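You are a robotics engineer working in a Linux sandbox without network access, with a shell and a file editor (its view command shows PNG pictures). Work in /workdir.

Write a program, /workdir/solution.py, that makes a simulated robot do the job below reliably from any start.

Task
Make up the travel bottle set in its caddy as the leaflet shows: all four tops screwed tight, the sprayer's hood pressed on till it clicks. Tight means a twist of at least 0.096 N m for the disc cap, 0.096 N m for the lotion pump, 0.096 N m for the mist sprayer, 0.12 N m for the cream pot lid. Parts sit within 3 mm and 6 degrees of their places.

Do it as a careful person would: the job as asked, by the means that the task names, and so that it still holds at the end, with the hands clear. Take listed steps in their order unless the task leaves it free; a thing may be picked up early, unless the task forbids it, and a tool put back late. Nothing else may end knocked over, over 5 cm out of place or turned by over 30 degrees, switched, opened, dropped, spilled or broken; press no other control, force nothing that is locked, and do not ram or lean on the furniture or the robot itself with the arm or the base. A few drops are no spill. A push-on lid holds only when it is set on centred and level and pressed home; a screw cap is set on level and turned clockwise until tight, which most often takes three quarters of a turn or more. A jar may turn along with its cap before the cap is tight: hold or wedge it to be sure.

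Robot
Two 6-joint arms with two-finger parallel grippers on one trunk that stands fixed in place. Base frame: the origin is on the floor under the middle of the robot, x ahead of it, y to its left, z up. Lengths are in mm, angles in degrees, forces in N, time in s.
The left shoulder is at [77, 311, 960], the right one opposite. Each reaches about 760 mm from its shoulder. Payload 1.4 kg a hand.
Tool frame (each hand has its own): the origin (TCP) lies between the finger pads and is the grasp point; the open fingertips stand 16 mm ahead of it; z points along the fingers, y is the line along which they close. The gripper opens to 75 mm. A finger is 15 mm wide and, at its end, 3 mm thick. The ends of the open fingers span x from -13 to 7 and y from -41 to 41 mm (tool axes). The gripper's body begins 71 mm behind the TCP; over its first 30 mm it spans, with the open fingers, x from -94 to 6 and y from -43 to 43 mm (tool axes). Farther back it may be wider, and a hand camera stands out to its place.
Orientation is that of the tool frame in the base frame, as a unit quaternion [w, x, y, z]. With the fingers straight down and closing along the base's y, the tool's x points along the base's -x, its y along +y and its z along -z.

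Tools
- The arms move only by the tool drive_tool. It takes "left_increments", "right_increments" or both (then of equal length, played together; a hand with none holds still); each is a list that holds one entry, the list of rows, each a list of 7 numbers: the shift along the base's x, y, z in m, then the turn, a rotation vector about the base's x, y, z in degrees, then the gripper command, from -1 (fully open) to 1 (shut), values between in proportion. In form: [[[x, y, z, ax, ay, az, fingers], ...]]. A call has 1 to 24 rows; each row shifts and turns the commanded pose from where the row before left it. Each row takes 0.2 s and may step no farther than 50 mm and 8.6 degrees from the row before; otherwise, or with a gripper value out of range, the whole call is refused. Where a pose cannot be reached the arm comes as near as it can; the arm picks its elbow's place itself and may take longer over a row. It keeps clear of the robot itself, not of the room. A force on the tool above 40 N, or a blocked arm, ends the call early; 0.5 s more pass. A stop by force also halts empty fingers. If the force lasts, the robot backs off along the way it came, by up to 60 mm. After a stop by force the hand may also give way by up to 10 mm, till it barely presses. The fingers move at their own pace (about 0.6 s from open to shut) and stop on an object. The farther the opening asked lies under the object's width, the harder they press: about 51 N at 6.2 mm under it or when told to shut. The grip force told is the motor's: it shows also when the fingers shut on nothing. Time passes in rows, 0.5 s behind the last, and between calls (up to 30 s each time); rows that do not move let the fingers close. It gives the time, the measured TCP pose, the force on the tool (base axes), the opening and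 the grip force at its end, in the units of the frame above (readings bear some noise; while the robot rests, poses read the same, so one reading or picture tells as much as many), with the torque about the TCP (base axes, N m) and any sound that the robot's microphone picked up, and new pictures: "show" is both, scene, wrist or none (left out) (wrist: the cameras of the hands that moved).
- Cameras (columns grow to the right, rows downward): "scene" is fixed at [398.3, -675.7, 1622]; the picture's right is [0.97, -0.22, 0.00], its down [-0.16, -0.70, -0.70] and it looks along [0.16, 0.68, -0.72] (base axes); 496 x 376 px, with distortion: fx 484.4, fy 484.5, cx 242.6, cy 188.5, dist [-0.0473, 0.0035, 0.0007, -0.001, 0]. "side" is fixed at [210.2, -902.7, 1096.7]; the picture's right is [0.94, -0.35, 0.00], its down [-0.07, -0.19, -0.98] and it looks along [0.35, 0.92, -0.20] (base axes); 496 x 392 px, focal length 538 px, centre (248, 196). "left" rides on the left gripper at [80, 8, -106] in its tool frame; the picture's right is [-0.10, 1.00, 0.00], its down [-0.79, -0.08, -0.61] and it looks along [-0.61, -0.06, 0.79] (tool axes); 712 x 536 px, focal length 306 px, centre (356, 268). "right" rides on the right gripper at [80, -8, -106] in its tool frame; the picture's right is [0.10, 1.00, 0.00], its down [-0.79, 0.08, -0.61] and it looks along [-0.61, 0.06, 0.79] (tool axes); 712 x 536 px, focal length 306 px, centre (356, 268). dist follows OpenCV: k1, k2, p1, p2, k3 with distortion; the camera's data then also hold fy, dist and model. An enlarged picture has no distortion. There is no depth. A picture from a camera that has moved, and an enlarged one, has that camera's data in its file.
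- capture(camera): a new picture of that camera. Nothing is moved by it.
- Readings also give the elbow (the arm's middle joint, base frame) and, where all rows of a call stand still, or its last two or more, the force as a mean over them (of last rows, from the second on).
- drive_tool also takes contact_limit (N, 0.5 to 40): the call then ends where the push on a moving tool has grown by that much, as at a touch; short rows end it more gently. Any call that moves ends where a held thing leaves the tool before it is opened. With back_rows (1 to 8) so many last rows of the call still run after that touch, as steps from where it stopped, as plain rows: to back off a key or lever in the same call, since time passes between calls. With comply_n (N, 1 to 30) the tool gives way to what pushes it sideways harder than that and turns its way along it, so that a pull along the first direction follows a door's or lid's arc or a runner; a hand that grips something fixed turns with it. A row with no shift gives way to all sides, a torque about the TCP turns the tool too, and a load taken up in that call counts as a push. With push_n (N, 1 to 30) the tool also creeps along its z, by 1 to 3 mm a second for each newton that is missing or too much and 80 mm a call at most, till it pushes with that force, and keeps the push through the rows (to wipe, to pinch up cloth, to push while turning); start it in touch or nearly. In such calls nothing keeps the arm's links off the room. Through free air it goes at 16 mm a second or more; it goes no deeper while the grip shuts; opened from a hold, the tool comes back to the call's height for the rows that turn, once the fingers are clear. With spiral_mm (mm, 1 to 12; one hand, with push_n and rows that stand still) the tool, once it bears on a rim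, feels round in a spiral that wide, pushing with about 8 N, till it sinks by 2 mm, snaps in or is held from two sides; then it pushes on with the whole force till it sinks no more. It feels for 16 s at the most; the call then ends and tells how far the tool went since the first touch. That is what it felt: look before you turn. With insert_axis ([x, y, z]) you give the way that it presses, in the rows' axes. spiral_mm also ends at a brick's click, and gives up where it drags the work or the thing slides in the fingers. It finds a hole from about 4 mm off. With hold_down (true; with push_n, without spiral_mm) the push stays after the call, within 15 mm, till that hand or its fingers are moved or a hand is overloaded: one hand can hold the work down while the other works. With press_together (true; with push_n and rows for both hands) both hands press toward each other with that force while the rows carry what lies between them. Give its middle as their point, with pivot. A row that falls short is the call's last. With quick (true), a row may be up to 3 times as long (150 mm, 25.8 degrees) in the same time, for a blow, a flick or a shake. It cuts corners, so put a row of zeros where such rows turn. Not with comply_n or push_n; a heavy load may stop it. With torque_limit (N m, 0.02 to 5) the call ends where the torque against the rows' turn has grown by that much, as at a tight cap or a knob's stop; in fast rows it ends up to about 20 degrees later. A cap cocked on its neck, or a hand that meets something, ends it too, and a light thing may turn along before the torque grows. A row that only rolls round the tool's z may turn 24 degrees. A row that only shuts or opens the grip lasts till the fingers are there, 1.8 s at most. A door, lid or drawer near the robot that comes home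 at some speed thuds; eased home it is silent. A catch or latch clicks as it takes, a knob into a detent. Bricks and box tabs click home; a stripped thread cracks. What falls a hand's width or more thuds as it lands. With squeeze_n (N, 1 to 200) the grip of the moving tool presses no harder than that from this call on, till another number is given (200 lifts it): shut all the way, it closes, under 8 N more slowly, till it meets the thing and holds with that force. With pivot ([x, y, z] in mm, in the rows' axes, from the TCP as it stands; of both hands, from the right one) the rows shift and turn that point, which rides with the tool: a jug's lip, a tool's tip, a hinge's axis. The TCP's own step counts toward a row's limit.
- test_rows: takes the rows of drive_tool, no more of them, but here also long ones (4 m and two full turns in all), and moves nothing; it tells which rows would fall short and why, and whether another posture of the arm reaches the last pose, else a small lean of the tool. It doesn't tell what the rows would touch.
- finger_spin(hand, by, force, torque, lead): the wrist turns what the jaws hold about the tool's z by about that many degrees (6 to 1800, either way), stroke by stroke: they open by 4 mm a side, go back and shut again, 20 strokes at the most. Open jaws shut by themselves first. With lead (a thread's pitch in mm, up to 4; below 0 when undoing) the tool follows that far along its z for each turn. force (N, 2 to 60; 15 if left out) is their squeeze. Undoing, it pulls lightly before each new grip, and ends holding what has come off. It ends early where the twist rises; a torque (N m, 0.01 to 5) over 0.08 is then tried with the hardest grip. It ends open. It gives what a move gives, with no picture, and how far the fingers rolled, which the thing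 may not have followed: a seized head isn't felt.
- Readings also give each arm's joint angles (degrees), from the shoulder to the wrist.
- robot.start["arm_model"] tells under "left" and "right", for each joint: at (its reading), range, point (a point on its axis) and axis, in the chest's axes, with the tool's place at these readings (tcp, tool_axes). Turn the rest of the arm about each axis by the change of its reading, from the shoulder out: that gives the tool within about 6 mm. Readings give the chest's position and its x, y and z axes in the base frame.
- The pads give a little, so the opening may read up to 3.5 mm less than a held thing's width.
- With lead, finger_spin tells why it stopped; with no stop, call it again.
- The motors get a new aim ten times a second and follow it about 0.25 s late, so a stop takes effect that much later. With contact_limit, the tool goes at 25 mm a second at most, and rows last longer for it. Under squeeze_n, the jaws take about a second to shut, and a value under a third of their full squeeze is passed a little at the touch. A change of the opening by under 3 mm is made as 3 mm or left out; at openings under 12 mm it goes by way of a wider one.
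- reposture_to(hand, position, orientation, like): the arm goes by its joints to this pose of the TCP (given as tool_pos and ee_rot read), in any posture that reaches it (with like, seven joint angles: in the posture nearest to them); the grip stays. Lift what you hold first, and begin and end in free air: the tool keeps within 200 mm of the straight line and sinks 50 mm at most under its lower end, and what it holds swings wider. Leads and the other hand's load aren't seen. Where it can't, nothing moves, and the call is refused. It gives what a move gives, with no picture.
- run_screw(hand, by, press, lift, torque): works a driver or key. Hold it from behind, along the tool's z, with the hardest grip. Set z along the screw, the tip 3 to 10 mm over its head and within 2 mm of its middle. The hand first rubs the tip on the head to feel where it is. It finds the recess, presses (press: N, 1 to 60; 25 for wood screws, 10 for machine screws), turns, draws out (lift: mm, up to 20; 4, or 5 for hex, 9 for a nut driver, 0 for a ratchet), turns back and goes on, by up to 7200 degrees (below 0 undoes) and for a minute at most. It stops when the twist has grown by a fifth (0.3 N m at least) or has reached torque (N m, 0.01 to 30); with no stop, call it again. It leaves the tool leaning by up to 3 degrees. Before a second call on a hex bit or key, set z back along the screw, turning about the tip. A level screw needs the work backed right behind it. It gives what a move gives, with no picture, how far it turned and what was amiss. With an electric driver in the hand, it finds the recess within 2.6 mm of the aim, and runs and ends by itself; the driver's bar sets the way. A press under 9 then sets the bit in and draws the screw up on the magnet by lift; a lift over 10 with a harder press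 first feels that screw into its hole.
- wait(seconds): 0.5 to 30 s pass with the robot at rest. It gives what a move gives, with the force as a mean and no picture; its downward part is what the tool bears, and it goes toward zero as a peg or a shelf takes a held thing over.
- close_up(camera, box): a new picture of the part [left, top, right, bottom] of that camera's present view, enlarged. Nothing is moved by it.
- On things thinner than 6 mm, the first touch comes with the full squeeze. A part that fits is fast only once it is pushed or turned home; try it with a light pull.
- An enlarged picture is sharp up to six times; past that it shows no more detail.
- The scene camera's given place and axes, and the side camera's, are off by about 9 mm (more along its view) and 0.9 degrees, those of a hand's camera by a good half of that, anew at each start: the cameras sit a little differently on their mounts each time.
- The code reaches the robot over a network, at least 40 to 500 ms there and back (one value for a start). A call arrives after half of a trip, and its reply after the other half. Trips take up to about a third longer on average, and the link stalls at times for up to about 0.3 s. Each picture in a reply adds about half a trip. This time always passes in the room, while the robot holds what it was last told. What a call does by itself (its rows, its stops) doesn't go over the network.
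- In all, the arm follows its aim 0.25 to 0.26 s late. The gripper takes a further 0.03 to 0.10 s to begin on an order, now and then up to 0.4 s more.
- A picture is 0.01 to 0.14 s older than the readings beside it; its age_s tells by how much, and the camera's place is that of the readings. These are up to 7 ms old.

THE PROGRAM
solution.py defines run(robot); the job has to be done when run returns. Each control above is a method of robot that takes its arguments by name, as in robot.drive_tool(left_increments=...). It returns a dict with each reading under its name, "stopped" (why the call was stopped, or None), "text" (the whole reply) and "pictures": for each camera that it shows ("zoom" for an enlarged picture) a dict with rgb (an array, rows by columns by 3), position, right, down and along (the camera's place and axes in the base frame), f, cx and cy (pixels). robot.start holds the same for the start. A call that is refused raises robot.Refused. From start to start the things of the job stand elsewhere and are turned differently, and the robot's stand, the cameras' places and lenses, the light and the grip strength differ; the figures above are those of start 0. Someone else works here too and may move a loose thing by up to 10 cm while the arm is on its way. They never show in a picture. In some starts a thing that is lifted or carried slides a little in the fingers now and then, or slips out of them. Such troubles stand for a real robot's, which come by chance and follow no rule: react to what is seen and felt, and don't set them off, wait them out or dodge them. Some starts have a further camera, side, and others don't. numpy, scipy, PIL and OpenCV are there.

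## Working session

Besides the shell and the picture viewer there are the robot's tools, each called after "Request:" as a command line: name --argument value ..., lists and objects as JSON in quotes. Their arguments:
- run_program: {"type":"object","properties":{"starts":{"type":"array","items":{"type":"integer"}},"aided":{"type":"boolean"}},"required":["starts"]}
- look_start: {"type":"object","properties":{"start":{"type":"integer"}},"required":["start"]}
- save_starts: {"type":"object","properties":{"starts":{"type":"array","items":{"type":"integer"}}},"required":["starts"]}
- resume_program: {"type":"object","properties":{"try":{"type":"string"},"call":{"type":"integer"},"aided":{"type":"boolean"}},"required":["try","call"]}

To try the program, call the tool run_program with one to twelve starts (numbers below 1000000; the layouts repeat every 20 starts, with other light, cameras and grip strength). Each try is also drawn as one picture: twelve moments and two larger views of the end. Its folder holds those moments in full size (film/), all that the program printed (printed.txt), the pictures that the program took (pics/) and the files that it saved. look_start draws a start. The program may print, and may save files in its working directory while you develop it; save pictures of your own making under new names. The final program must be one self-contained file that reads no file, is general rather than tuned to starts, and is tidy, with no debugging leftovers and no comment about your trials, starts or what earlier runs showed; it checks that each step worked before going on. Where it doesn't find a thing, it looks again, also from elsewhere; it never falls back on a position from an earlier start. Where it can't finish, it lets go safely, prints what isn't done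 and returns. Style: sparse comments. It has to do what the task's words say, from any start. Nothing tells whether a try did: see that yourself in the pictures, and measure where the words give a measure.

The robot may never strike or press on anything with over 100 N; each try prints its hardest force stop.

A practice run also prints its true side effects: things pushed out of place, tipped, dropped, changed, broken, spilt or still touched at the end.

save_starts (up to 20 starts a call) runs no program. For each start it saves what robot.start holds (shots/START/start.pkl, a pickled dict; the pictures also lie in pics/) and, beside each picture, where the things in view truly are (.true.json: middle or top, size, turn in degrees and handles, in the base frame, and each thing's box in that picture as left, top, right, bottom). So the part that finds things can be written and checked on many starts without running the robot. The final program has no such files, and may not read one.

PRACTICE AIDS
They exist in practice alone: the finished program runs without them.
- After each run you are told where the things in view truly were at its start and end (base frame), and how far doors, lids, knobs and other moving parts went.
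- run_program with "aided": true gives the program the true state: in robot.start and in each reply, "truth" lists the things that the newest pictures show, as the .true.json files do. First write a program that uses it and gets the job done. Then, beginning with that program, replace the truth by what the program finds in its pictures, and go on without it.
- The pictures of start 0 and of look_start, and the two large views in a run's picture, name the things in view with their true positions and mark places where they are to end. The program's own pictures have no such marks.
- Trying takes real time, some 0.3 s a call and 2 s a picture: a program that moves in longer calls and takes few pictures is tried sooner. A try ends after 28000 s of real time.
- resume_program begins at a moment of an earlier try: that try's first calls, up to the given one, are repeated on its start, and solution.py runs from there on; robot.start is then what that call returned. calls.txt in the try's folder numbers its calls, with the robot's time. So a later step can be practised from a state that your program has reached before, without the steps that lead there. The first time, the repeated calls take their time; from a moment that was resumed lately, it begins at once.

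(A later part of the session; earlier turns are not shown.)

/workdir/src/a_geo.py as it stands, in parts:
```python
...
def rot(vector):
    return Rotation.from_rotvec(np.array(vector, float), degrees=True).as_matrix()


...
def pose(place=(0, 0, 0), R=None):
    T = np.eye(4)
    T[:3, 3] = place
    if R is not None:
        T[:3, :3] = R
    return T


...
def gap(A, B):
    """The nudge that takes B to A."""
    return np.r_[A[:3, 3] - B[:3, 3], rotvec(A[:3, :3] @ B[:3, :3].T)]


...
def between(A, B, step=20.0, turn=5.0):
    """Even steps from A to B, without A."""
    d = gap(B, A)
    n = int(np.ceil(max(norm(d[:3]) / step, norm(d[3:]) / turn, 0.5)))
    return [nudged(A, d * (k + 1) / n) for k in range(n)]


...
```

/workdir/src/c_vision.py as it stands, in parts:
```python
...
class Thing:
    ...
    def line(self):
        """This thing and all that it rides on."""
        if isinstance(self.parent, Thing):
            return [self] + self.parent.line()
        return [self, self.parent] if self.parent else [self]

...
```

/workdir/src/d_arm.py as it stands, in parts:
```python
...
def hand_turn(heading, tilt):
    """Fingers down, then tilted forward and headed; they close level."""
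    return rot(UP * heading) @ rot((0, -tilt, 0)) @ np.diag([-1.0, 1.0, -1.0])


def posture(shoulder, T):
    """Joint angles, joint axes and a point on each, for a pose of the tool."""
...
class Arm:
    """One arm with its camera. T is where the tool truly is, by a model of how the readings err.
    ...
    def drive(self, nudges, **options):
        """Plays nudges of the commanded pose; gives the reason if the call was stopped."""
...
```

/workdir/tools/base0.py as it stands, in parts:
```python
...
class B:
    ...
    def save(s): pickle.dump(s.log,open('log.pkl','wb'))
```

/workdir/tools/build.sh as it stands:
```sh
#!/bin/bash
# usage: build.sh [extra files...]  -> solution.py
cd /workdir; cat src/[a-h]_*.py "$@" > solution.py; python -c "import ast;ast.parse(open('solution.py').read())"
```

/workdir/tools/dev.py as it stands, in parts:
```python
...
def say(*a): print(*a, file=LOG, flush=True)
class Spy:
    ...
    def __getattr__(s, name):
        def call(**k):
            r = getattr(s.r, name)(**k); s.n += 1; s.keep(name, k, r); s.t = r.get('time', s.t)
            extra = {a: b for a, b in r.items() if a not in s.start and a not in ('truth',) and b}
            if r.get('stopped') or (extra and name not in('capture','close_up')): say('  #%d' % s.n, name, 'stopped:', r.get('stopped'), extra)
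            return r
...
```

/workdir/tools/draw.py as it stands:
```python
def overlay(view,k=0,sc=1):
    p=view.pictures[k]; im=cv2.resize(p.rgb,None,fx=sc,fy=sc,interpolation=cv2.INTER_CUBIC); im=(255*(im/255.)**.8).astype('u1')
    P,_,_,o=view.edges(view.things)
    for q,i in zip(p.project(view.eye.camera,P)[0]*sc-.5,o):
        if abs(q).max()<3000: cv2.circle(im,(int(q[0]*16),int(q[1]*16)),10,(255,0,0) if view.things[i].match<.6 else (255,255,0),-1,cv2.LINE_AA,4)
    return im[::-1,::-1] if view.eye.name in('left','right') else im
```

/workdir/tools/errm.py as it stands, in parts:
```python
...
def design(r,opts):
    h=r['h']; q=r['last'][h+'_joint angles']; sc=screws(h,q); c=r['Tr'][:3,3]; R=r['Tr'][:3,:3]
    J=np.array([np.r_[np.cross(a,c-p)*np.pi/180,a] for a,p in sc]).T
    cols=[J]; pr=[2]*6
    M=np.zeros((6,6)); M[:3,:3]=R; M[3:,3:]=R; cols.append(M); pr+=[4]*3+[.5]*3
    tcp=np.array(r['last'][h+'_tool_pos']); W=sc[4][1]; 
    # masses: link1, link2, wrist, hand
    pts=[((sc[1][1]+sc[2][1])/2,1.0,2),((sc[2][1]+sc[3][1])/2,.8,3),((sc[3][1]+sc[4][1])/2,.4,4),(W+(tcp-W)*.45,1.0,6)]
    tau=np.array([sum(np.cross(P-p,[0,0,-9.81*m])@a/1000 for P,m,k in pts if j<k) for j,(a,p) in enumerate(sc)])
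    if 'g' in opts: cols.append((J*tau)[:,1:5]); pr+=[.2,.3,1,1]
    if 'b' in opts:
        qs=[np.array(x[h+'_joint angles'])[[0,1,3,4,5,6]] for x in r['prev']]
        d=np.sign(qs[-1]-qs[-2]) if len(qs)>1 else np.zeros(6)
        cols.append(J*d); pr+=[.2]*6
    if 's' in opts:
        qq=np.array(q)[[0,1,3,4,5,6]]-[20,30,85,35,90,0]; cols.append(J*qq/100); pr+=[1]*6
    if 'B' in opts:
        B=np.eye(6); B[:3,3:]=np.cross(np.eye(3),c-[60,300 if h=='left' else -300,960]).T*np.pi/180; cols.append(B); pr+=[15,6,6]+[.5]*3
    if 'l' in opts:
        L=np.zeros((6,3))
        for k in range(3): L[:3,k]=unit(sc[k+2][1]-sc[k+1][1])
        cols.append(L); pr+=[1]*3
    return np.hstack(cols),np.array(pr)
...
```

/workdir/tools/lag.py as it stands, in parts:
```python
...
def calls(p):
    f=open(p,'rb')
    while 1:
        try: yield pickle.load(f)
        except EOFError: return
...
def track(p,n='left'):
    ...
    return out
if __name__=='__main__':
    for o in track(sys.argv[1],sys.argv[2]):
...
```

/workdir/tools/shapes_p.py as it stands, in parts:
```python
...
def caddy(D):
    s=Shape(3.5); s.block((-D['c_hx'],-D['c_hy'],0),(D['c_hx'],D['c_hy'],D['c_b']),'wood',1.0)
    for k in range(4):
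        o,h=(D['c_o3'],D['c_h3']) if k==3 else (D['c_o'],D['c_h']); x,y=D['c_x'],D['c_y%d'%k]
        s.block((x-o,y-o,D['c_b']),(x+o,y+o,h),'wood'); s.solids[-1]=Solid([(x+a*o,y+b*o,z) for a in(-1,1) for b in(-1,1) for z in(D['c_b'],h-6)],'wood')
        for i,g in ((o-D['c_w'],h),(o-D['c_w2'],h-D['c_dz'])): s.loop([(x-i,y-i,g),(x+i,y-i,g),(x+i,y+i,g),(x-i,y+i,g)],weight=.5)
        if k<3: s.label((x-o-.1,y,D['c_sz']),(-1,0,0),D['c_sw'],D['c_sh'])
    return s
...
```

```bash
cd /workdir && python - <<'EOF'
s=open('tools/dev.py').read()
s=s.replace("if a not in s.start and a not in ('truth',) and b}","if a not in s.start and a not in ('truth',) and 'mean force' not in a and 'joints allow' not in a and b}")
open('tools/dev.py','w').write(s)
EOF
cat > tools/x2.py <<'EOF'
def fk(sh,T0,dq):
    _,axes,points=posture(sh,T0); T=T0
    for R,p in zip(rot(axes*dq[:,None])[::-1],points[::-1]): T=pose(p-R@p,R)@T
    return T
@guarded
def run(robot):
    a=Arm(robot,'left'); C=[a.reading]
    def go(Ts,tag,**k):
        rows=[gap(b,c) for c,b in zip([C[0]]+Ts[:-1],Ts)]; C[0]=Ts[-1]
        a.drive(rows,**k); say(tag,robot.n)
    T1=pose((420,330,1000),hand_turn(0,55)); T0=pose((650,170,930),hand_turn(-10,55))
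    go(between(C[0],T1,30,6),'go'); go(between(C[0],T0,30,6),'go')
    one=np.ones(6); x=0
    J=lambda x: fk(a.shoulder,T0,one*x)
    for step,ns in ((0.1,(25,-40,15)),(0.3,(8,-14,6)),(0.8,(3,-6,3))):
        for n in ns:
            for _ in range(abs(n)): x+=step*np.sign(n); go([J(x)],'ramp%.1f'%step)
    for rows in (2,5,10):
        for tgt in (2,0,-2,0):
            go([J(v) for v in np.linspace(x,tgt,rows+1)[1:]],'rows%d'%rows); x=tgt; go([J(x)]*5,'rest')
    for amp,n in ((1.5,8),(1.0,8),(1.0,16),(0.6,12)):
        for tgt in (2,0,-2,0):
            go([J(v) for v in np.linspace(x,tgt,4)[1:]]+[J(tgt+amp*(1-k/n)*(-1)**k*np.sign(tgt-x)) for k in range(n)]+[J(tgt)],'dither%.1f_%d'%(amp,n)); x=tgt
    for amp in (0.4,0.7):
        for tgt in (2,0,-2,0):
            go([J(v+amp*(-1)**k) for k,v in enumerate(np.linspace(x,tgt,11)[1:])]+[J(tgt)],'buzz%.1f'%amp); x=tgt
EOF
tools/build.sh tools/dev.py tools/x2.py
```

```text
(no output)
```

Request:
run_program --starts '[0,1,2]'

```text
start 0: the program ran to its end; ended at 172 s after 147 calls; force stops 0; side effects: none; picture: runs/009_start0/film.png
truly, at the start (base frame, mm): green refill bottle middle [500.0, 235.0, 792.0], turned -90.0 degrees; orange refill bottle middle [500.0, 160.0, 792.0], turned -90.0 degrees; blue refill bottle middle [500.0, 85.0, 792.0], turned -90.0 degrees; pink cream pot middle [500.0, 5.0, 773.0], turned -90.0 degrees; disc cap middle [490.0, -75.0, 760.0], turned -90.0 degrees; lotion pump middle [656.0, -110.0, 803.0], turned -90.0 degrees; mist sprayer middle [660.0, -185.0, 802.0], turned -90.0 degrees; sprayer hood middle [555.0, -185.0, 761.0], turned 180.0 degrees; cream pot lid middle [480.0, -160.0, 756.0], turned -90.0 degrees; hair towel middle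 [576.0, 576.0, 763.0], its own corners [[556.0, 567.0, 745.0], [682.0, 479.0, 748.0], [667.0, 660.0, 745.0], [465.0, 712.0, 745.0]], 33% lying open
truly, at the end (base frame, mm): green refill bottle middle [500.0, 235.0, 792.0], turned -90.0 degrees; orange refill bottle middle [500.0, 160.0, 792.0], turned -90.0 degrees; blue refill bottle middle [500.0, 85.0, 792.0], turned -90.0 degrees; pink cream pot middle [500.0, 5.0, 773.0], turned -90.0 degrees; disc cap middle [490.0, -75.0, 760.0], turned -90.0 degrees; lotion pump middle [656.0, -110.0, 803.0], turned -90.0 degrees; mist sprayer middle [660.0, -185.0, 802.0], turned -90.0 degrees; sprayer hood middle [555.0, -185.0, 761.0], turned 180.0 degrees; cream pot lid middle [480.0, -160.0, 756.0], turned -90.0 degrees; bottle caddy middle [655.0, 110.0, 765.0], turned -90.0 degrees; grey work board middle [575.0, 25.0, 777.0], turned -90.0 degrees; bottle leaflet middle [898.0, 35.0, 873.0], turned -76.0 degrees; hair towel middle [576.0, 576.0, 763.0], its own corners [[556.0, 567.0, 745.0], [682.0, 479.0, 748.0], [667.0, 660.0, 745.0], [465.0, 712.0, 745.0]], 33% lying open
1; s.keep(name, k, r); s.t = r.get('time', s.t)
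    return self._answer()
           ~~~~~~~~~~~~^^
Refused: row 5 steps farther than a row can; nothing moved

start 1: the program ran to its end; ended at 176 s after 147 calls; force stops 0; side effects: none; picture: runs/009_start1/film.png
truly, at the start (base frame, mm): green refill bottle middle [500.0, 235.0, 792.0], turned -90.0 degrees; orange refill bottle middle [500.0, 160.0, 792.0], turned -90.0 degrees; blue refill bottle middle [500.0, 85.0, 792.0], turned -90.0 degrees; pink cream pot middle [500.0, 5.0, 773.0], turned -90.0 degrees; disc cap middle [490.0, -75.0, 760.0], turned -90.0 degrees; lotion pump middle [656.0, -110.0, 803.0], turned -90.0 degrees; mist sprayer middle [660.0, -185.0, 802.0], turned -90.0 degrees; sprayer hood middle [555.0, -185.0, 761.0], turned 180.0 degrees; cream pot lid middle [480.0, -160.0, 756.0], turned -90.0 degrees; grey work board middle [575.0, 25.0, 777.0], turned -90.0 degrees; bottle caddy middle [655.0, 110.0, 765.0], turned -90.0 degrees
truly, at the end (base frame, mm): green refill bottle middle [500.0, 235.0, 792.0], turned -90.0 degrees; orange refill bottle middle [500.0, 160.0, 792.0], turned -90.0 degrees; blue refill bottle middle [500.0, 85.0, 792.0], turned -90.0 degrees; pink cream pot middle [500.0, 5.0, 773.0], turned -90.0 degrees; disc cap middle [490.0, -75.0, 760.0], turned -90.0 degrees; lotion pump middle [656.0, -110.0, 803.0], turned -90.0 degrees; mist sprayer middle [660.0, -185.0, 802.0], turned -90.0 degrees; sprayer hood middle [555.0, -185.0, 761.0], turned 180.0 degrees; cream pot lid middle [480.0, -160.0, 756.0], turned -90.0 degrees; bottle caddy middle [655.0, 110.0, 765.0], turned -90.0 degrees; bottle leaflet middle [895.0, 158.0, 873.0], turned -79.0 degrees; grey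 work board middle [575.0, 25.0, 777.0], turned -90.0 degrees; hair towel middle [576.0, 576.0, 763.0], its own corners [[556.0, 567.0, 745.0], [682.0, 479.0, 748.0], [667.0, 660.0, 745.0], [465.0, 712.0, 745.0]], 33% lying open
1; s.keep(name, k, r); s.t = r.get('time', s.t)
    return self._answer()
           ~~~~~~~~~~~~^^
Refused: row 5 steps farther than a row can; nothing moved

start 2: the program ran to its end; ended at 154 s after 147 calls; force stops 0; side effects: none; picture: runs/009_start2/film.png
truly, at the start (base frame, mm): green refill bottle middle [500.0, 235.0, 792.0], turned -90.0 degrees; orange refill bottle middle [500.0, 160.0, 792.0], turned -90.0 degrees; blue refill bottle middle [500.0, 85.0, 792.0], turned -90.0 degrees; pink cream pot middle [500.0, 5.0, 773.0], turned -90.0 degrees; disc cap middle [490.0, -75.0, 760.0], turned -90.0 degrees; lotion pump middle [656.0, -110.0, 803.0], turned -90.0 degrees; mist sprayer middle [660.0, -185.0, 802.0], turned -90.0 degrees; sprayer hood middle [555.0, -185.0, 761.0], turned 180.0 degrees; cream pot lid middle [480.0, -160.0, 756.0], turned -90.0 degrees; hair towel middle [576.0, 576.0, 763.0], its own corners [[556.0, 567.0, 745.0], [682.0, 479.0, 748.0], [667.0, 660.0, 745.0], [465.0, 712.0, 745.0]], 33% lying open
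truly, at the end (base frame, mm): green refill bottle middle [500.0, 235.0, 792.0], turned -90.0 degrees; orange refill bottle middle [500.0, 160.0, 792.0], turned -90.0 degrees; blue refill bottle middle [500.0, 85.0, 792.0], turned -90.0 degrees; pink cream pot middle [500.0, 5.0, 773.0], turned -90.0 degrees; disc cap middle [490.0, -75.0, 760.0], turned -90.0 degrees; lotion pump middle [656.0, -110.0, 803.0], turned -90.0 degrees; mist sprayer middle [660.0, -185.0, 802.0], turned -90.0 degrees; sprayer hood middle [555.0, -185.0, 761.0], turned 180.0 degrees; cream pot lid middle [480.0, -160.0, 756.0], turned -90.0 degrees; bottle caddy middle [655.0, 110.0, 765.0], turned -90.0 degrees; grey work board middle [575.0, 25.0, 777.0], turned -90.0 degrees; bottle leaflet middle [900.0, 32.0, 873.0], turned -101.0 degrees; hair towel middle [576.0, 576.0, 763.0], its own corners [[556.0, 567.0, 745.0], [682.0, 479.0, 748.0], [667.0, 660.0, 745.0], [465.0, 712.0, 745.0]], 33% lying open
1; s.keep(name, k, r); s.t = r.get('time', s.t)
    return self._answer()
           ~~~~~~~~~~~~^^
Refused: row 5 steps farther than a row can; nothing moved
```

```bash
cd /workdir && cat > tools/lag2.py <<'EOF'
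exec(open('/workdir/tools/lag.py').read().split("if __name__")[0])
from PIL import Image, ImageDraw
def rep(r,n):
    a=r[n+'_joint angles']; return np.array([a[0],a[1],a[3],a[4],a[5],a[6]])
SG=np.array([-1,1,1,1,-1,-1.])
def series(p,n='left'):
    O=track(p,n); Q=np.array([o['q'] for o in O]); R=np.array([rep(o['r'],n) for o in O])
    sg=np.sign([np.corrcoef(Q[:,j],R[:,j])[0,1] for j in range(6)]); off=np.median(Q-R*sg,0)
    Rq=R*sg+off
    # fuse with TCP position
    out=[]
    for o,rq in zip(O,Rq):
        q,axes,pts=posture(o['sh'],o['M']); J=np.vstack([np.radians(np.cross(axes,o['M'][:3,3]-pts)).T,axes.T])
        W=np.diag(1/np.r_[[.1]*3,[.1]*3]); A=np.vstack([W@J,np.eye(6)/.035]); b=np.r_[np.zeros(6),(rq-q)/.035]
        out.append(q+np.linalg.lstsq(A,b,rcond=None)[0])
    return O,np.array(out),sg,off,(Q-Rq).std(0)
def plot(curves,W=1500,H=160,lim=1.6):
    im=Image.new('RGB',(W,H*len(curves)),'white'); d=ImageDraw.Draw(im)
    for j,cs in enumerate(curves):
        for v in (-1,-.5,0,.5,1): y=H*j+H/2-v/lim*H/2; d.line([(0,y),(W,y)],fill='#888' if v==0 else '#ddd')
        for c,col in zip(cs,('black','red','green','blue')):
            d.line([(10+i*(W-20)/len(c),H*j+H/2-v/lim*H/2) for i,v in enumerate(c)],fill=col)
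    return im
if __name__=='__main__':
    S=[series('runs/009_start%d/calls.pkl'%s) for s in range(3)]
    print(S[0][2:],S[1][2:])
    L=[np.array([o['qs'][-1] for o in O])-q for O,q,*_ in S]
    c=np.array([o['qs'][-1] for o in S[0][0]]); c=(c-c[1])/2
    plot([[c[2:,j]]+[l[2:,j] for l in L] for j in range(6)]).save('/tmp/p.png')
EOF
python tools/lag2.py
```

```text
(array([-1.,  1.,  1.,  1.,  1., -1.]), array([  0.01,   0.13,  -0.24,   0.14, -90.01,   0.  ]), array([0.03, 0.05, 0.09, 0.1 , 0.07, 0.05])) (array([-1.,  1.,  1.,  1.,  1., -1.]), array([ -0.02,   0.12,  -0.18,   0.05, -89.99,  -0.01]), array([0.03, 0.05, 0.1 , 0.1 , 0.07, 0.05]))
```

View /tmp/p.png

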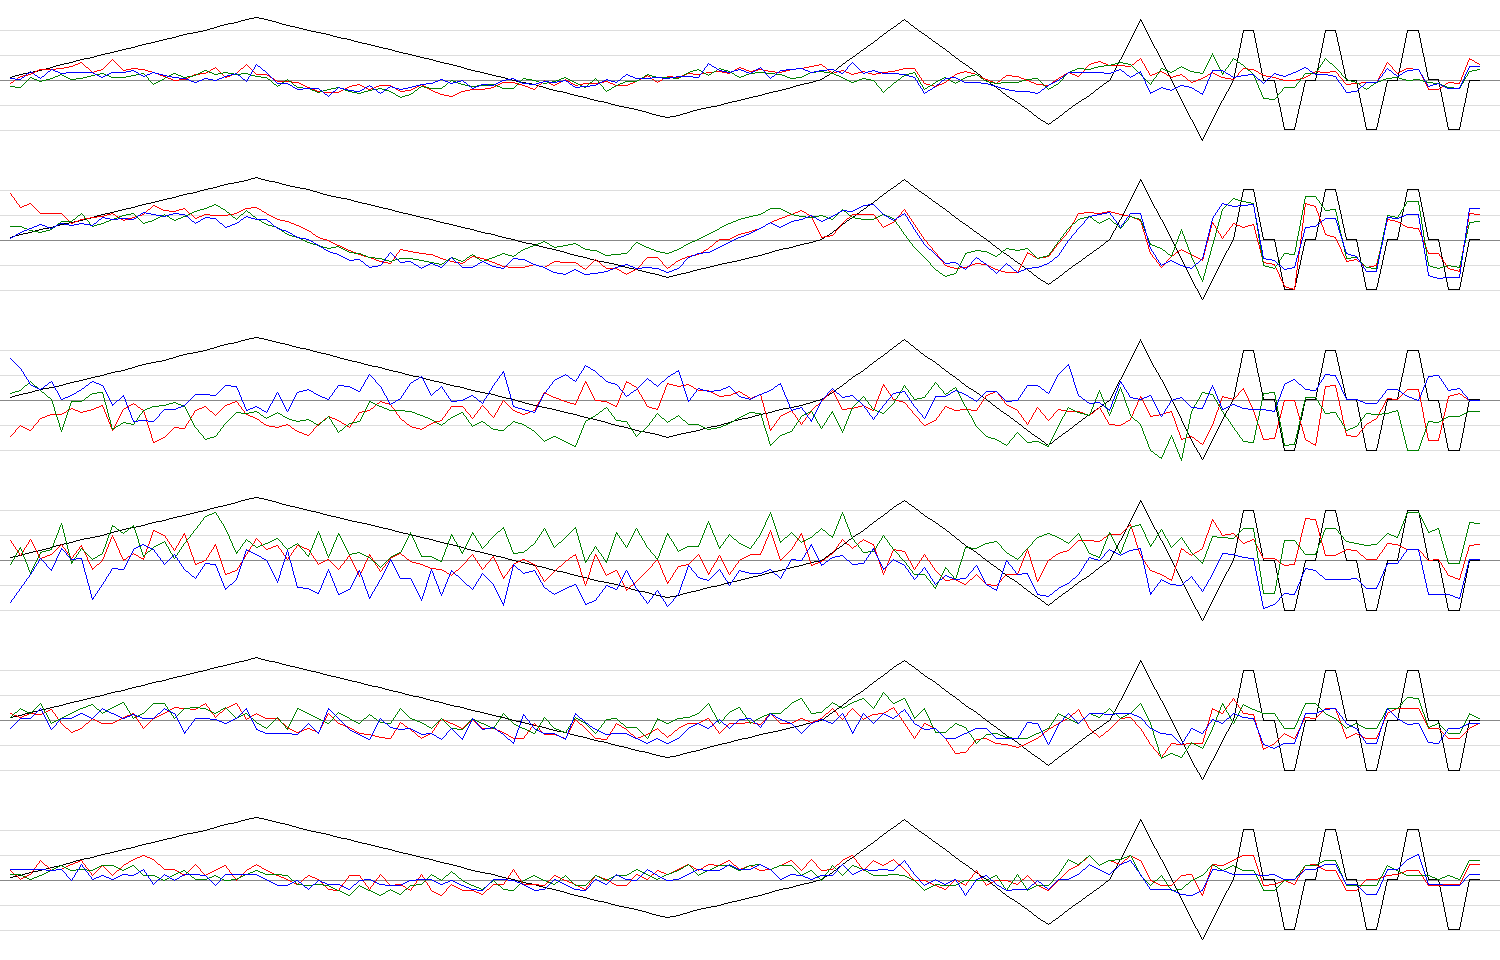

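```bash
cd /workdir && cat > /tmp/a.py <<'EOF'
exec(open('/workdir/tools/lag2.py').read().split("if __name__")[0])
from scipy.optimize import least_squares
Es=[]
for s in range(3):
    O,q,*_=series('runs/009_start%d/calls.pkl'%s)
    def sim(d):
        x=O[1]['qs'][-1].copy(); E=[]
        for o,qq in zip(O[2:],q[2:]):
            for c in o['qs']: x=np.clip(x,c-d,c+d)
            _,axes,pts=posture(o['sh'],o['M']); J=np.vstack([np.radians(np.cross(axes,o['M'][:3,3]-pts)).T,axes.T])
            E.append(J@(qq-x))
        return np.array(E)
    def res(d):
        E=sim(d)[5:]; return ((E-E.mean(0))/np.r_[1,1,1,.15,.15,.15]).ravel()
    d=least_squares(res,[.1,.5,.1,.1,.1,.1]).x; E=sim(d); Es.append(E)
    print('dead',d,'mean',E.mean(0))
    for a,b in ((5,80),(80,108),(108,120)):
        e=E[a:b]-E[a:b].mean(0); print('  sd',e.std(0),'step sd',np.diff(e,axis=0).std(0),'ac',[(e[k:]*e[:-k]).mean(0)[:3]/e.var(0)[:3] for k in (1,3)])
plot([[0*Es[0][:,j]]+[E[:,j]*(.25 if j<3 else 2) for E in Es] for j in range(6)]).save('/tmp/p.png')
EOF
python /tmp/a.py
```

```text
Traceback (most recent call last):
  File "/tmp/a.py", line 1, in <module>
    exec(open('/workdir/tools/lag2.py').read().split("if __name__")[0])
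    ~~~~^^^^^^^^^^^^^^^^^^^^^^^^^^^^^^^^^^^^^^^^^^^^^^^^^^^^^^^^^^^^^^^
  File "<string>", line 1
    exec(open('/workdir/tools/lag.py').read().split("
                                                    ^
SyntaxError: unterminated string literal (detected at line 1)
```

View /tmp/p.png

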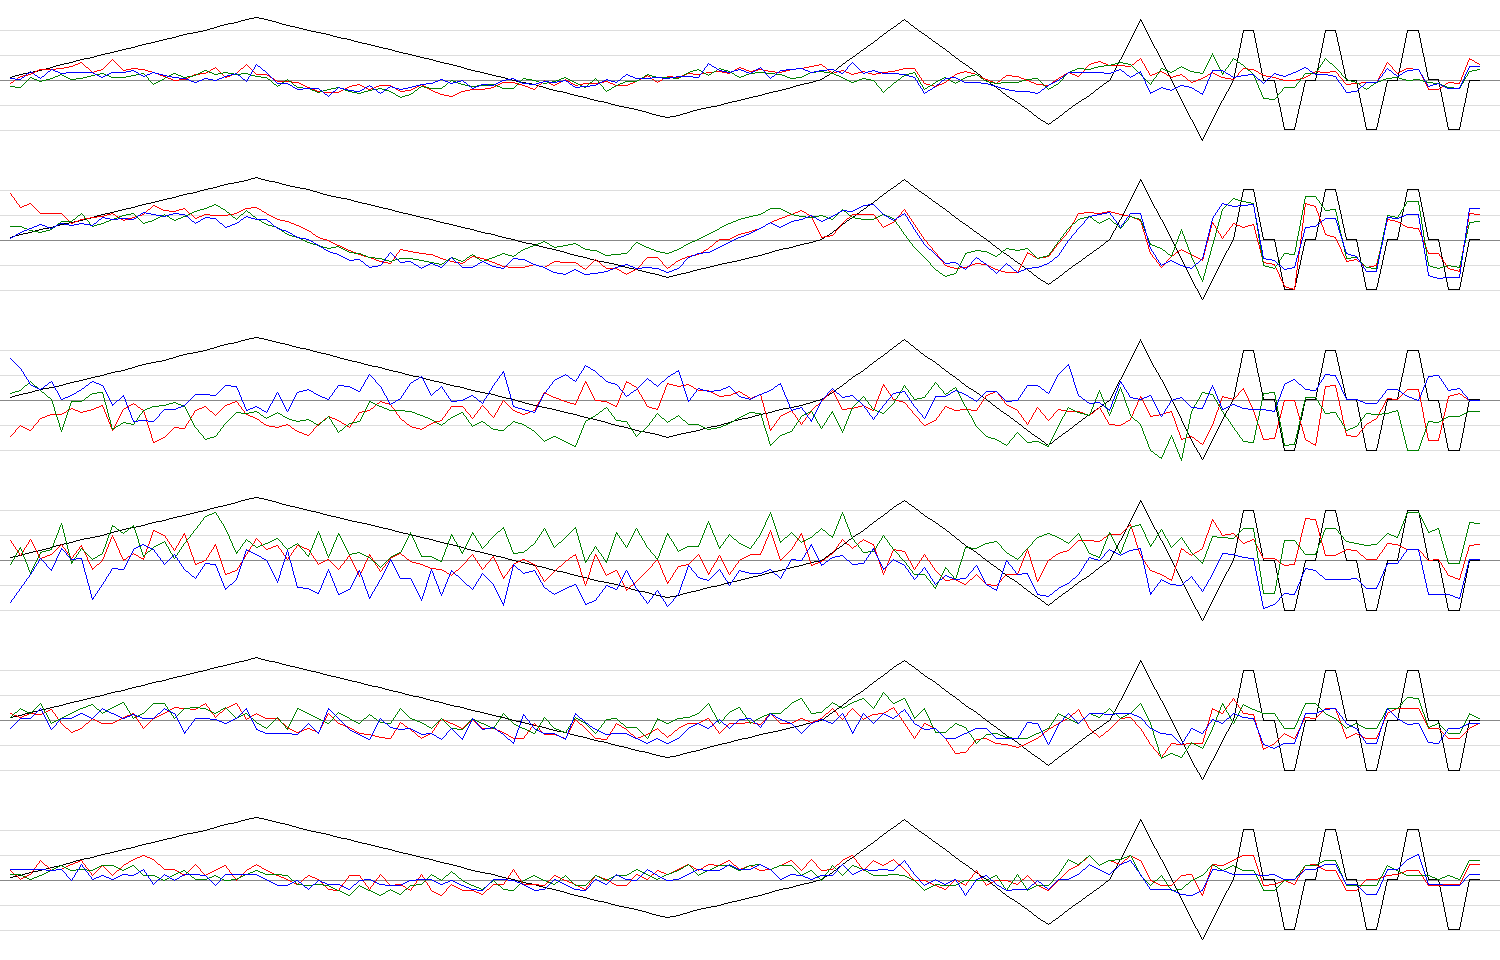

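```bash
cd /workdir && sed -i '1s/.*/import sys; sys.path.insert(0,"\/workdir\/tools"); from lag import */' tools/lag2.py && sed -i '1s/.*/import sys; sys.path.insert(0,"\/workdir\/tools"); from lag2 import */' /tmp/a.py && python /tmp/a.py
```

```text
dead [0.12 0.46 0.05 0.14 0.21 0.16] mean [-0.87 -0.19 -1.34  0.02  0.16  0.1 ]
  sd [0.8  0.82 1.34 0.13 0.2  0.13] step sd [0.67 0.8  1.11 0.15 0.23 0.17] ac [array([0.66, 0.53, 0.61]), array([0.44, 0.35, 0.35])]
  sd [0.59 0.81 1.04 0.15 0.18 0.1 ] step sd [0.58 0.94 1.25 0.21 0.21 0.13] ac [array([0.48, 0.36, 0.27]), array([ 0.27, -0.24, -0.25])]
  sd [1.11 0.81 1.17 0.21 0.17 0.08] step sd [0.83 0.83 1.68 0.27 0.21 0.13] ac [array([ 0.63,  0.5 , -0.03]), array([-0.26,  0.35, -0.38])]
dead [0.09 0.44 0.02 0.16 0.18 0.13] mean [-0.59 -0.17 -0.97 -0.08 -0.    0.01]
  sd [0.68 0.78 1.18 0.13 0.2  0.12] step sd [0.81 0.79 1.31 0.15 0.28 0.16] ac [array([0.3 , 0.49, 0.34]), array([0.02, 0.37, 0.17])]
  sd [0.82 1.23 1.22 0.13 0.18 0.13] step sd [0.76 1.26 1.39 0.17 0.22 0.13] ac [array([0.61, 0.45, 0.38]), array([ 0.34, -0.03,  0.05])]
  sd [1.28 1.16 1.53 0.19 0.15 0.12] step sd [1.31 1.68 1.78 0.18 0.2  0.17] ac [array([ 0.48, -0.03,  0.32]), array([-0.41, -0.14, -0.23])]
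dead [ 0.12  0.5  -0.    0.13  0.14  0.12] mean [-0.48  0.21 -0.47  0.09  0.22  0.1 ]
  sd [0.6  0.83 1.31 0.13 0.18 0.12] step sd [0.64 0.82 1.1  0.16 0.23 0.16] ac [array([0.43, 0.53, 0.65]), array([0.12, 0.47, 0.53])]
  sd [0.67 0.98 1.22 0.15 0.18 0.09] step sd [0.8  1.21 1.79 0.22 0.27 0.14] ac [array([ 0.29,  0.27, -0.06]), array([0.03, 0.14, 0.03])]
  sd [0.86 1.06 1.46 0.18 0.24 0.09] step sd [0.81 1.43 1.94 0.15 0.25 0.16] ac [array([ 0.47, -0.01,  0.18]), array([-0.3 , -0.15, -0.09])]
```

```bash
cd /workdir && cat > /tmp/a.py <<'EOF'
import sys; sys.path.insert(0,"/workdir/tools"); from lag2 import *
for s in range(2):
    O,q,*_=series('runs/008_start%d/calls.pkl'%s)
    d=np.array([.11,.47,.03,.14,.18,.13]); x=O[0]['qs'][0].copy(); L=[];Tq=[];L0=[]
    for o,qq in zip(O,q):
        for c in o['qs']: x=np.clip(x,c-d,c+d)
        _,axes,pts=posture(o['sh'],o['M']); Jv=np.cross(axes,o['M'][:3,3]-pts)/1000
        tau=Jv@np.array(o['r']['left_contact_force'])+axes@np.array(o['r']['left_ft_torque'])
        if o['r']['stopped']: x=qq.copy(); continue
        L.append(x-qq);Tq.append(-tau);L0.append(o['qs'][-1]-qq)
    L,Tq,L0=map(np.array,(L,Tq,L0))
    for nm,l in (('play',L),('raw',L0)):
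        big=np.abs(L).max(1)>1
        k=(np.radians(l[big])*Tq[big]).sum(0)/(np.radians(l[big])**2).sum(0)
        print(nm,k,'res',(Tq-k*np.radians(l))[big].std(0),'free',Tq[~big].std(0),'max',np.abs(Tq).max(0))
    for i in np.flatnonzero(big)[-14:]: print(L[i],Tq[i])
EOF
python /tmp/a.py
```

```text
play [ 1.29  1.04 -0.25  0.04  0.02  0.04] res [0.31 0.97 0.59 0.33 0.12 0.05] free [0.32 0.23 0.38 0.26 0.12 0.03] max [0.89 3.86 1.63 1.03 0.32 0.12]
raw [ 1.38  1.05 -0.25  0.04  0.03  0.05] res [0.31 0.97 0.59 0.33 0.12 0.05] free [0.32 0.23 0.38 0.26 0.12 0.03] max [0.89 3.86 1.63 1.03 0.32 0.12]
[ -0.44  19.17 -26.44  20.09   0.11   1.34] [0.24 0.69 0.33 0.03 0.08 0.03]
[ -0.5   19.11 -26.43  20.3    0.13   1.31] [-0.32  0.04  0.09  0.05 -0.11 -0.04]
[ -0.58  19.1  -26.32  20.27   0.2    1.06] [0.32 0.1  0.08 0.03 0.13 0.05]
[ -0.55  19.16 -26.28  20.18   0.17   1.06] [0.17 0.37 0.2  0.03 0.06 0.01]
[ -0.55  19.19 -26.49  20.38   0.17   1.14] [-0.18 -0.08 -0.07 -0.05 -0.06 -0.01]
[ -0.55  19.2  -26.44  20.3    0.17   1.05] [ 0.09  0.28  0.05 -0.08  0.03 -0.02]
[ -0.53  19.3  -26.59  20.44   0.17   1.14] [-0.13  0.12  0.55  0.36 -0.04 -0.05]
[ -0.51  19.17 -26.71  20.53   0.18   1.15] [0.21 0.15 0.25 0.14 0.09 0.01]
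[ -0.55  19.21 -26.73  20.59   0.17   1.05] [0.15 0.64 0.32 0.03 0.08 0.  ]
[ -0.55  19.18 -26.73  20.7    0.17   1.05] [ 0.1   0.68  0.51  0.17  0.05 -0.01]
[ -0.55  19.37 -26.79  20.65   0.17   1.05] [-0.6   0.77  0.56  0.15 -0.2  -0.06]
[ -0.58  19.54 -26.79  20.47   0.2    1.05] [-0.32  0.62 -0.13 -0.33 -0.11 -0.03]
[ -0.55  19.7  -26.79  20.35   0.18   1.05] [-0.02  0.72  0.16 -0.15  0.02 -0.01]
[ -0.54  19.61 -25.15  18.79   0.19   1.05] [-0.11  0.13  0.11  0.03 -0.04 -0.02]
play [14.81 52.94 29.98  6.78  2.57  5.74] res [0.29 0.64 0.67 0.27 0.1  0.05] free [0.3  0.38 0.41 0.25 0.09 0.04] max [0.87 5.4  2.81 1.11 0.26 0.19]
raw [26.14 53.94 29.66  6.46  2.54  6.01] res [0.29 0.63 0.68 0.27 0.1  0.05] free [0.3  0.38 0.41 0.25 0.09 0.04] max [0.87 5.4  2.81 1.11 0.26 0.19]
[ 0.03 -0.11 -1.03 -0.36  0.23  0.2 ] [0.31 0.11 0.33 0.31 0.11 0.1 ]
[-0.04 -0.35 -1.25 -0.09  0.57 -0.03] [0.51 0.19 0.36 0.28 0.15 0.07]
[-0.03 -0.35 -1.12 -0.23  0.59 -0.08] [-0.38 -0.14 -0.8  -0.68 -0.19 -0.07]
[ 0.21 -1.07  1.44 -2.16  0.39 -0.04] [-0.13 -0.33 -0.42 -0.29 -0.06 -0.07]
[ 0.13 -0.79  1.03 -0.76  0.34  0.06] [-0.42  1.22  0.96  0.49 -0.13  0.05]
[-0.15 -1.17 -0.81 -1.57  1.7   1.02] [-0.55 -1.25 -0.98 -0.39  0.04  0.09]
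[ 0.18 -1.04 -0.08 -0.65 -0.1  -0.4 ] [-0.01  0.49  0.14 -0.06  0.01 -0.03]
[ 0.22 -1.01  0.08 -0.65 -0.08 -0.39] [-0.02  0.44  0.31  0.08  0.01 -0.01]
[ 0.22 -1.13  0.16 -0.7  -0.08 -0.39] [ 0.3   0.1  -0.05 -0.07  0.13  0.05]
[ 0.31 -1.05  0.2  -0.95 -0.08 -0.3 ] [ 0.18  0.21 -0.13 -0.17  0.04 -0.02]
[ 0.32 -0.89  0.24 -1.11 -0.07 -0.3 ] [ 0.04  0.23 -0.25 -0.28  0.01  0.01]
[ 0.3  -0.72  0.3  -1.3  -0.07 -0.3 ] [-0.23 -0.09 -0.33 -0.25 -0.14 -0.04]
[ 0.24 -0.55  0.36 -1.54 -0.07 -0.38] [-0.01  0.47 -0.2  -0.32 -0.    0.01]
[ 0.28 -0.37  0.42 -1.79 -0.09 -0.38] [ 0.09  1.33  0.58 -0.04  0.05 -0.01]
```

```bash
cd /workdir && cat > /tmp/a.py <<'EOF'
import sys; sys.path.insert(0,"/workdir/tools"); from lag2 import *
for s,a,b in ((1,105,116),(0,73,84)):
    O,q,*_=series('runs/008_start%d/calls.pkl'%s)
    d=np.array([.11,.47,.03,.14,.18,.13]); x=O[0]['qs'][0].copy(); L0=None
    for o,qq in zip(O,q):
        for c in o['qs']: x=np.clip(x,c-d,c+d)
        _,axes,pts=posture(o['sh'],o['M']); Jv=np.cross(axes,o['M'][:3,3]-pts)/1000
        tau=Jv@np.array(o['r']['left_contact_force'])+axes@np.array(o['r']['left_ft_torque'])
        if a<=o['i']<=b: print(o['i'],x-qq,-tau,o['r']['left_contact_force'],o['r']['left_ft_torque'],o['r'].get('left_mean force'))
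O=track('runs/008_start0/calls.pkl')
for o in O:
    if 38<o['i']<58: print(o['i'],o['qs'][-1].round(1),o['q'].round(1),gap(o['C'],o['M']),[l for l in o['r']['text'].split('\n') if 'reach' in l])
EOF
python /tmp/a.py
```

```text
105 [-0.06 -0.08 -0.02 -0.12 -0.05  0.04] [0.05 0.29 0.39 0.24 0.03 0.05] [1.0, -0.5, 0.3] [-0.02, 0.02, 0.02] None
106 [-0.11 -0.36  0.26 -0.18  0.03 -0.02] [-0.09  0.6   0.68  0.39 -0.    0.03] [1.5, -0.4, 0.7] [-0.01, 0.0, -0.01] None
107 [-0.05 -0.22 -0.18  0.04  0.13  0.04] [0.16 0.3  0.32 0.17 0.02 0.01] [0.5, -0.5, 0.4] [0.03, 0.0, 0.02] None
108 [-0.03 -0.2  -0.66  0.09  0.15  0.  ] [ 0.1  -0.87 -0.46 -0.14  0.08 -0.01] [0.5, -0.3, -1.5] [0.0, 0.0, -0.03] None
109 [-0.05 -0.25 -0.06 -0.36 -0.07 -0.09] [ 0.16 -0.26 -0.33 -0.19  0.05 -0.01] [-0.9, 0.1, -0.3] [-0.01, -0.01, -0.02] None
110 [-0.07 -0.04  0.1   0.28 -0.07 -0.09] [-0.46  0.69  0.34  0.1  -0.14 -0.03] [-0.3, 0.9, 1.2] [-0.01, -0.01, -0.01] None
111 [ 0.05  0.68  0.18  1.64 -0.37 -0.09] [ 0.79  1.39  0.63  0.13  0.14 -0.03] [-1.7, -0.6, 2.6] [0.06, 0.07, -0.04] None
112 [ 0.13  1.76  0.62  1.97 -0.58 -0.26] [ 0.17  2.56  0.75 -0.06 -0.19 -0.13] [-4.5, 1.4, 5.1] [0.12, 0.07, 0.01] None
113 [ 0.13  3.39  0.89  3.27 -1.75 -0.6 ] [ 0.02  4.46  2.35  0.7  -0.24 -0.07] [-2.4, 0.8, 7.9] [0.13, 0.18, 0.04] None
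114 [ 0.22  4.53  1.61  5.12 -3.17 -0.84] [ 0.51  5.4   2.81  0.86 -0.2  -0.19] [-3.4, 0.5, 9.5] [0.26, 0.15, -0.03] None
116 [ 0.32  0.45  1.58  3.   -1.98 -0.13] [ 0.16  0.71  0.38  0.15 -0.    0.01] [-0.5, -0.1, 1.2] [0.0, -0.04, 0.01] [-2.74, 1.1, 7.83]
73 [  0.54  19.54 -33.81  27.27  -3.27  -0.38] [0.2  0.63 0.4  0.15 0.04 0.  ] [-0.1, -0.3, 1.1] [0.01, 0.02, -0.01] None
74 [  0.51  18.99 -33.97  27.69  -3.16  -0.59] [ 0.05 -0.81 -0.24 -0.02  0.06  0.03] [1.4, -0.5, -1.6] [0.0, 0.04, 0.02] None
75 [  0.53  18.66 -33.28  26.99  -3.27  -0.6 ] [-0.03 -0.51 -0.28 -0.1   0.01 -0.04] [0.3, 0.0, -0.9] [0.03, 0.0, -0.02] None
76 [  0.51  18.36 -32.44  26.54  -3.16  -0.5 ] [ 0.1  -0.37  0.18  0.22  0.08  0.04] [1.9, -0.7, -1.0] [-0.01, 0.0, 0.01] None
77 [  0.57  18.3  -31.8   26.15  -3.17  -0.49] [-0.41 -0.39 -0.3  -0.14 -0.09 -0.04] [0.0, 0.7, -0.6] [0.0, 0.01, -0.01] None
78 [  0.36  18.52 -32.77  27.36  -3.07  -0.8 ] [ 0.07  1.63  1.03  0.38 -0.03  0.01] [-0.1, -0.1, 2.9] [0.01, 0.08, 0.01] None
79 [  0.33  20.33 -34.21  27.47  -3.18  -0.87] [ 0.07  2.11  0.45 -0.19 -0.15 -0.05] [-4.1, 0.9, 4.7] [0.05, 0.18, 0.04] None
80 [  0.51  21.92 -34.6   27.6   -3.67  -1.02] [ 0.18  3.05  0.92 -0.07 -0.16 -0.06] [-4.8, 0.9, 6.5] [0.06, 0.24, 0.04] None
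81 [  0.43  21.27 -34.42  30.8   -4.48  -0.86] [ 0.08  3.86  1.61  0.41 -0.24 -0.08] [-4.1, 0.9, 7.5] [0.08, 0.08, 0.03] None
82 [  0.48  21.38 -33.99  32.8   -5.02  -0.73] [ 0.19  2.49  1.63  0.7  -0.07  0.02] [0.0, -0.4, 4.1] [0.04, -0.01, 0.05] None
84 [  0.47  19.91 -35.27  29.61  -3.73  -0.53] [ 0.06  0.49  0.16  0.04 -0.03 -0.01] [-0.8, 0.1, 1.0] [0.01, -0.05, 0.01] [-0.24, 0.36, 1.39]
39 [-10.2  56.9  55.7  27.3   7.6  -7.5] [-10.3  56.5  56.1  27.1   7.8  -7.5] [ 0.64  1.05 -1.3  -0.12  0.16  0.01] []
40 [-10.   57.   55.3  27.9   7.4  -7.8] [-10.2  57.1  54.7  28.6   7.9  -7.9] [ 0.3   1.01 -1.24 -0.39 -0.13 -0.13] []
42 [-9.3 76.7 13.8 58.9  4.3 -7.5] [-9.6 74.5 13.8 53.4  5.3 -7.6] [-16.97   3.54 -31.43   0.54   7.82  -0.39] []
43 [-9.2 79.2 13.8 64.3  3.8 -7.3] [-9.5 76.7 13.8 57.1  5.  -7.5] [-17.39   2.64 -31.49   0.66   9.84  -0.52] ['left hand out of reach, approached as far as the arm can: row 2 (row 2: the arm is stretched; short by 8.0 mm and 2.0 degrees)']
44 [-9.3 79.2 13.8 66.3  3.5 -7.2] [-9.5 77.1 13.8 58.2  5.  -7.7] [-12.8    1.14 -25.85   0.55  10.4   -0.8 ] []
45 [-9.3 78.7 13.8 67.3  3.2 -7. ] [-9.5 76.7 13.8 57.7  4.9 -7.6] [-11.11  -0.67 -25.2    0.7   11.79  -1.11] ['left hand out of reach, approached as far as the arm can: row 1 (row 1: the arm is stretched; short by 7.0 mm and 1.0 degrees)']
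46 [-9.4 79.4 13.8 68.1  3.1 -6.9] [-9.5 76.6 13.8 58.5  4.9 -7.6] [ -5.54  -2.8  -29.67   0.7   12.46  -1.38] []
47 [-9.5 80.5 13.8 67.6  2.9 -6.7] [-9.5 77.5 13.8 59.1  4.9 -7.6] [  3.96  -5.39 -30.14   0.45  11.61  -1.59] ['left hand out of reach, approached as far as the arm can: row 3 (row 3: the arm is stretched; short by 4.0 mm and 0.0 degrees)']
48 [-9.5 81.3 13.8 65.9  2.7 -6.6] [-9.5 76.9 13.8 57.6  4.8 -7.4] [  5.75  -7.32 -45.22   0.58  12.88  -1.68] ['left hand out of reach, approached as far as the arm can: row 3 (row 3: the arm is stretched; short by 5.0 mm and 0.0 degrees)']
49 [-9.6 83.4 13.8 65.1  2.6 -6.7] [-9.5 76.6 13.8 54.7  4.6 -7.4] [ -3.34  -6.11 -74.1    1.36  17.26  -1.6 ] ['left hand out of reach, approached as far as the arm can: row 6 (row 6: the arm is stretched; short by 4.0 mm and 0.0 degrees)']
50 [-9.7 86.9 13.8 66.   2.7 -6.9] [-9.5 77.  17.5 50.6  4.7 -7.5] [-16.21  -4.69 -90.4    2.06  21.66  -1.55] ['left hand out of reach, approached as far as the arm can: row 10 (row 10: the arm is stretched; short by 3.0 mm and 0.0 degrees)']
51 [-9.8 88.7 13.8 68.7  2.7 -6.9] [-9.5 77.3 19.2 48.2  4.8 -7.6] [-32.5   -3.76 -99.39   2.82  26.54  -1.73] []
53 [-9.8 88.7 13.8 68.7  2.7 -6.9] [-9.6 82.3 17.3 56.3  4.3 -8. ] [  7.    -7.36 -47.59   1.41  15.41  -1.67] []
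54 [-10.5  83.   13.8  74.4   2.8  -7.5] [-10.   66.   36.5  55.9   4.2  -8.1] [ 14.31 -10.74 -48.53   1.14  12.93  -1.37] []
56 [-23.9  30.  117.8  -4.7  14.1 -17.3] [-25.6  17.2 133.4 -20.   19.  -16.6] [ 17.47 -10.02 -45.71   1.56  12.87  -1.23] []
```

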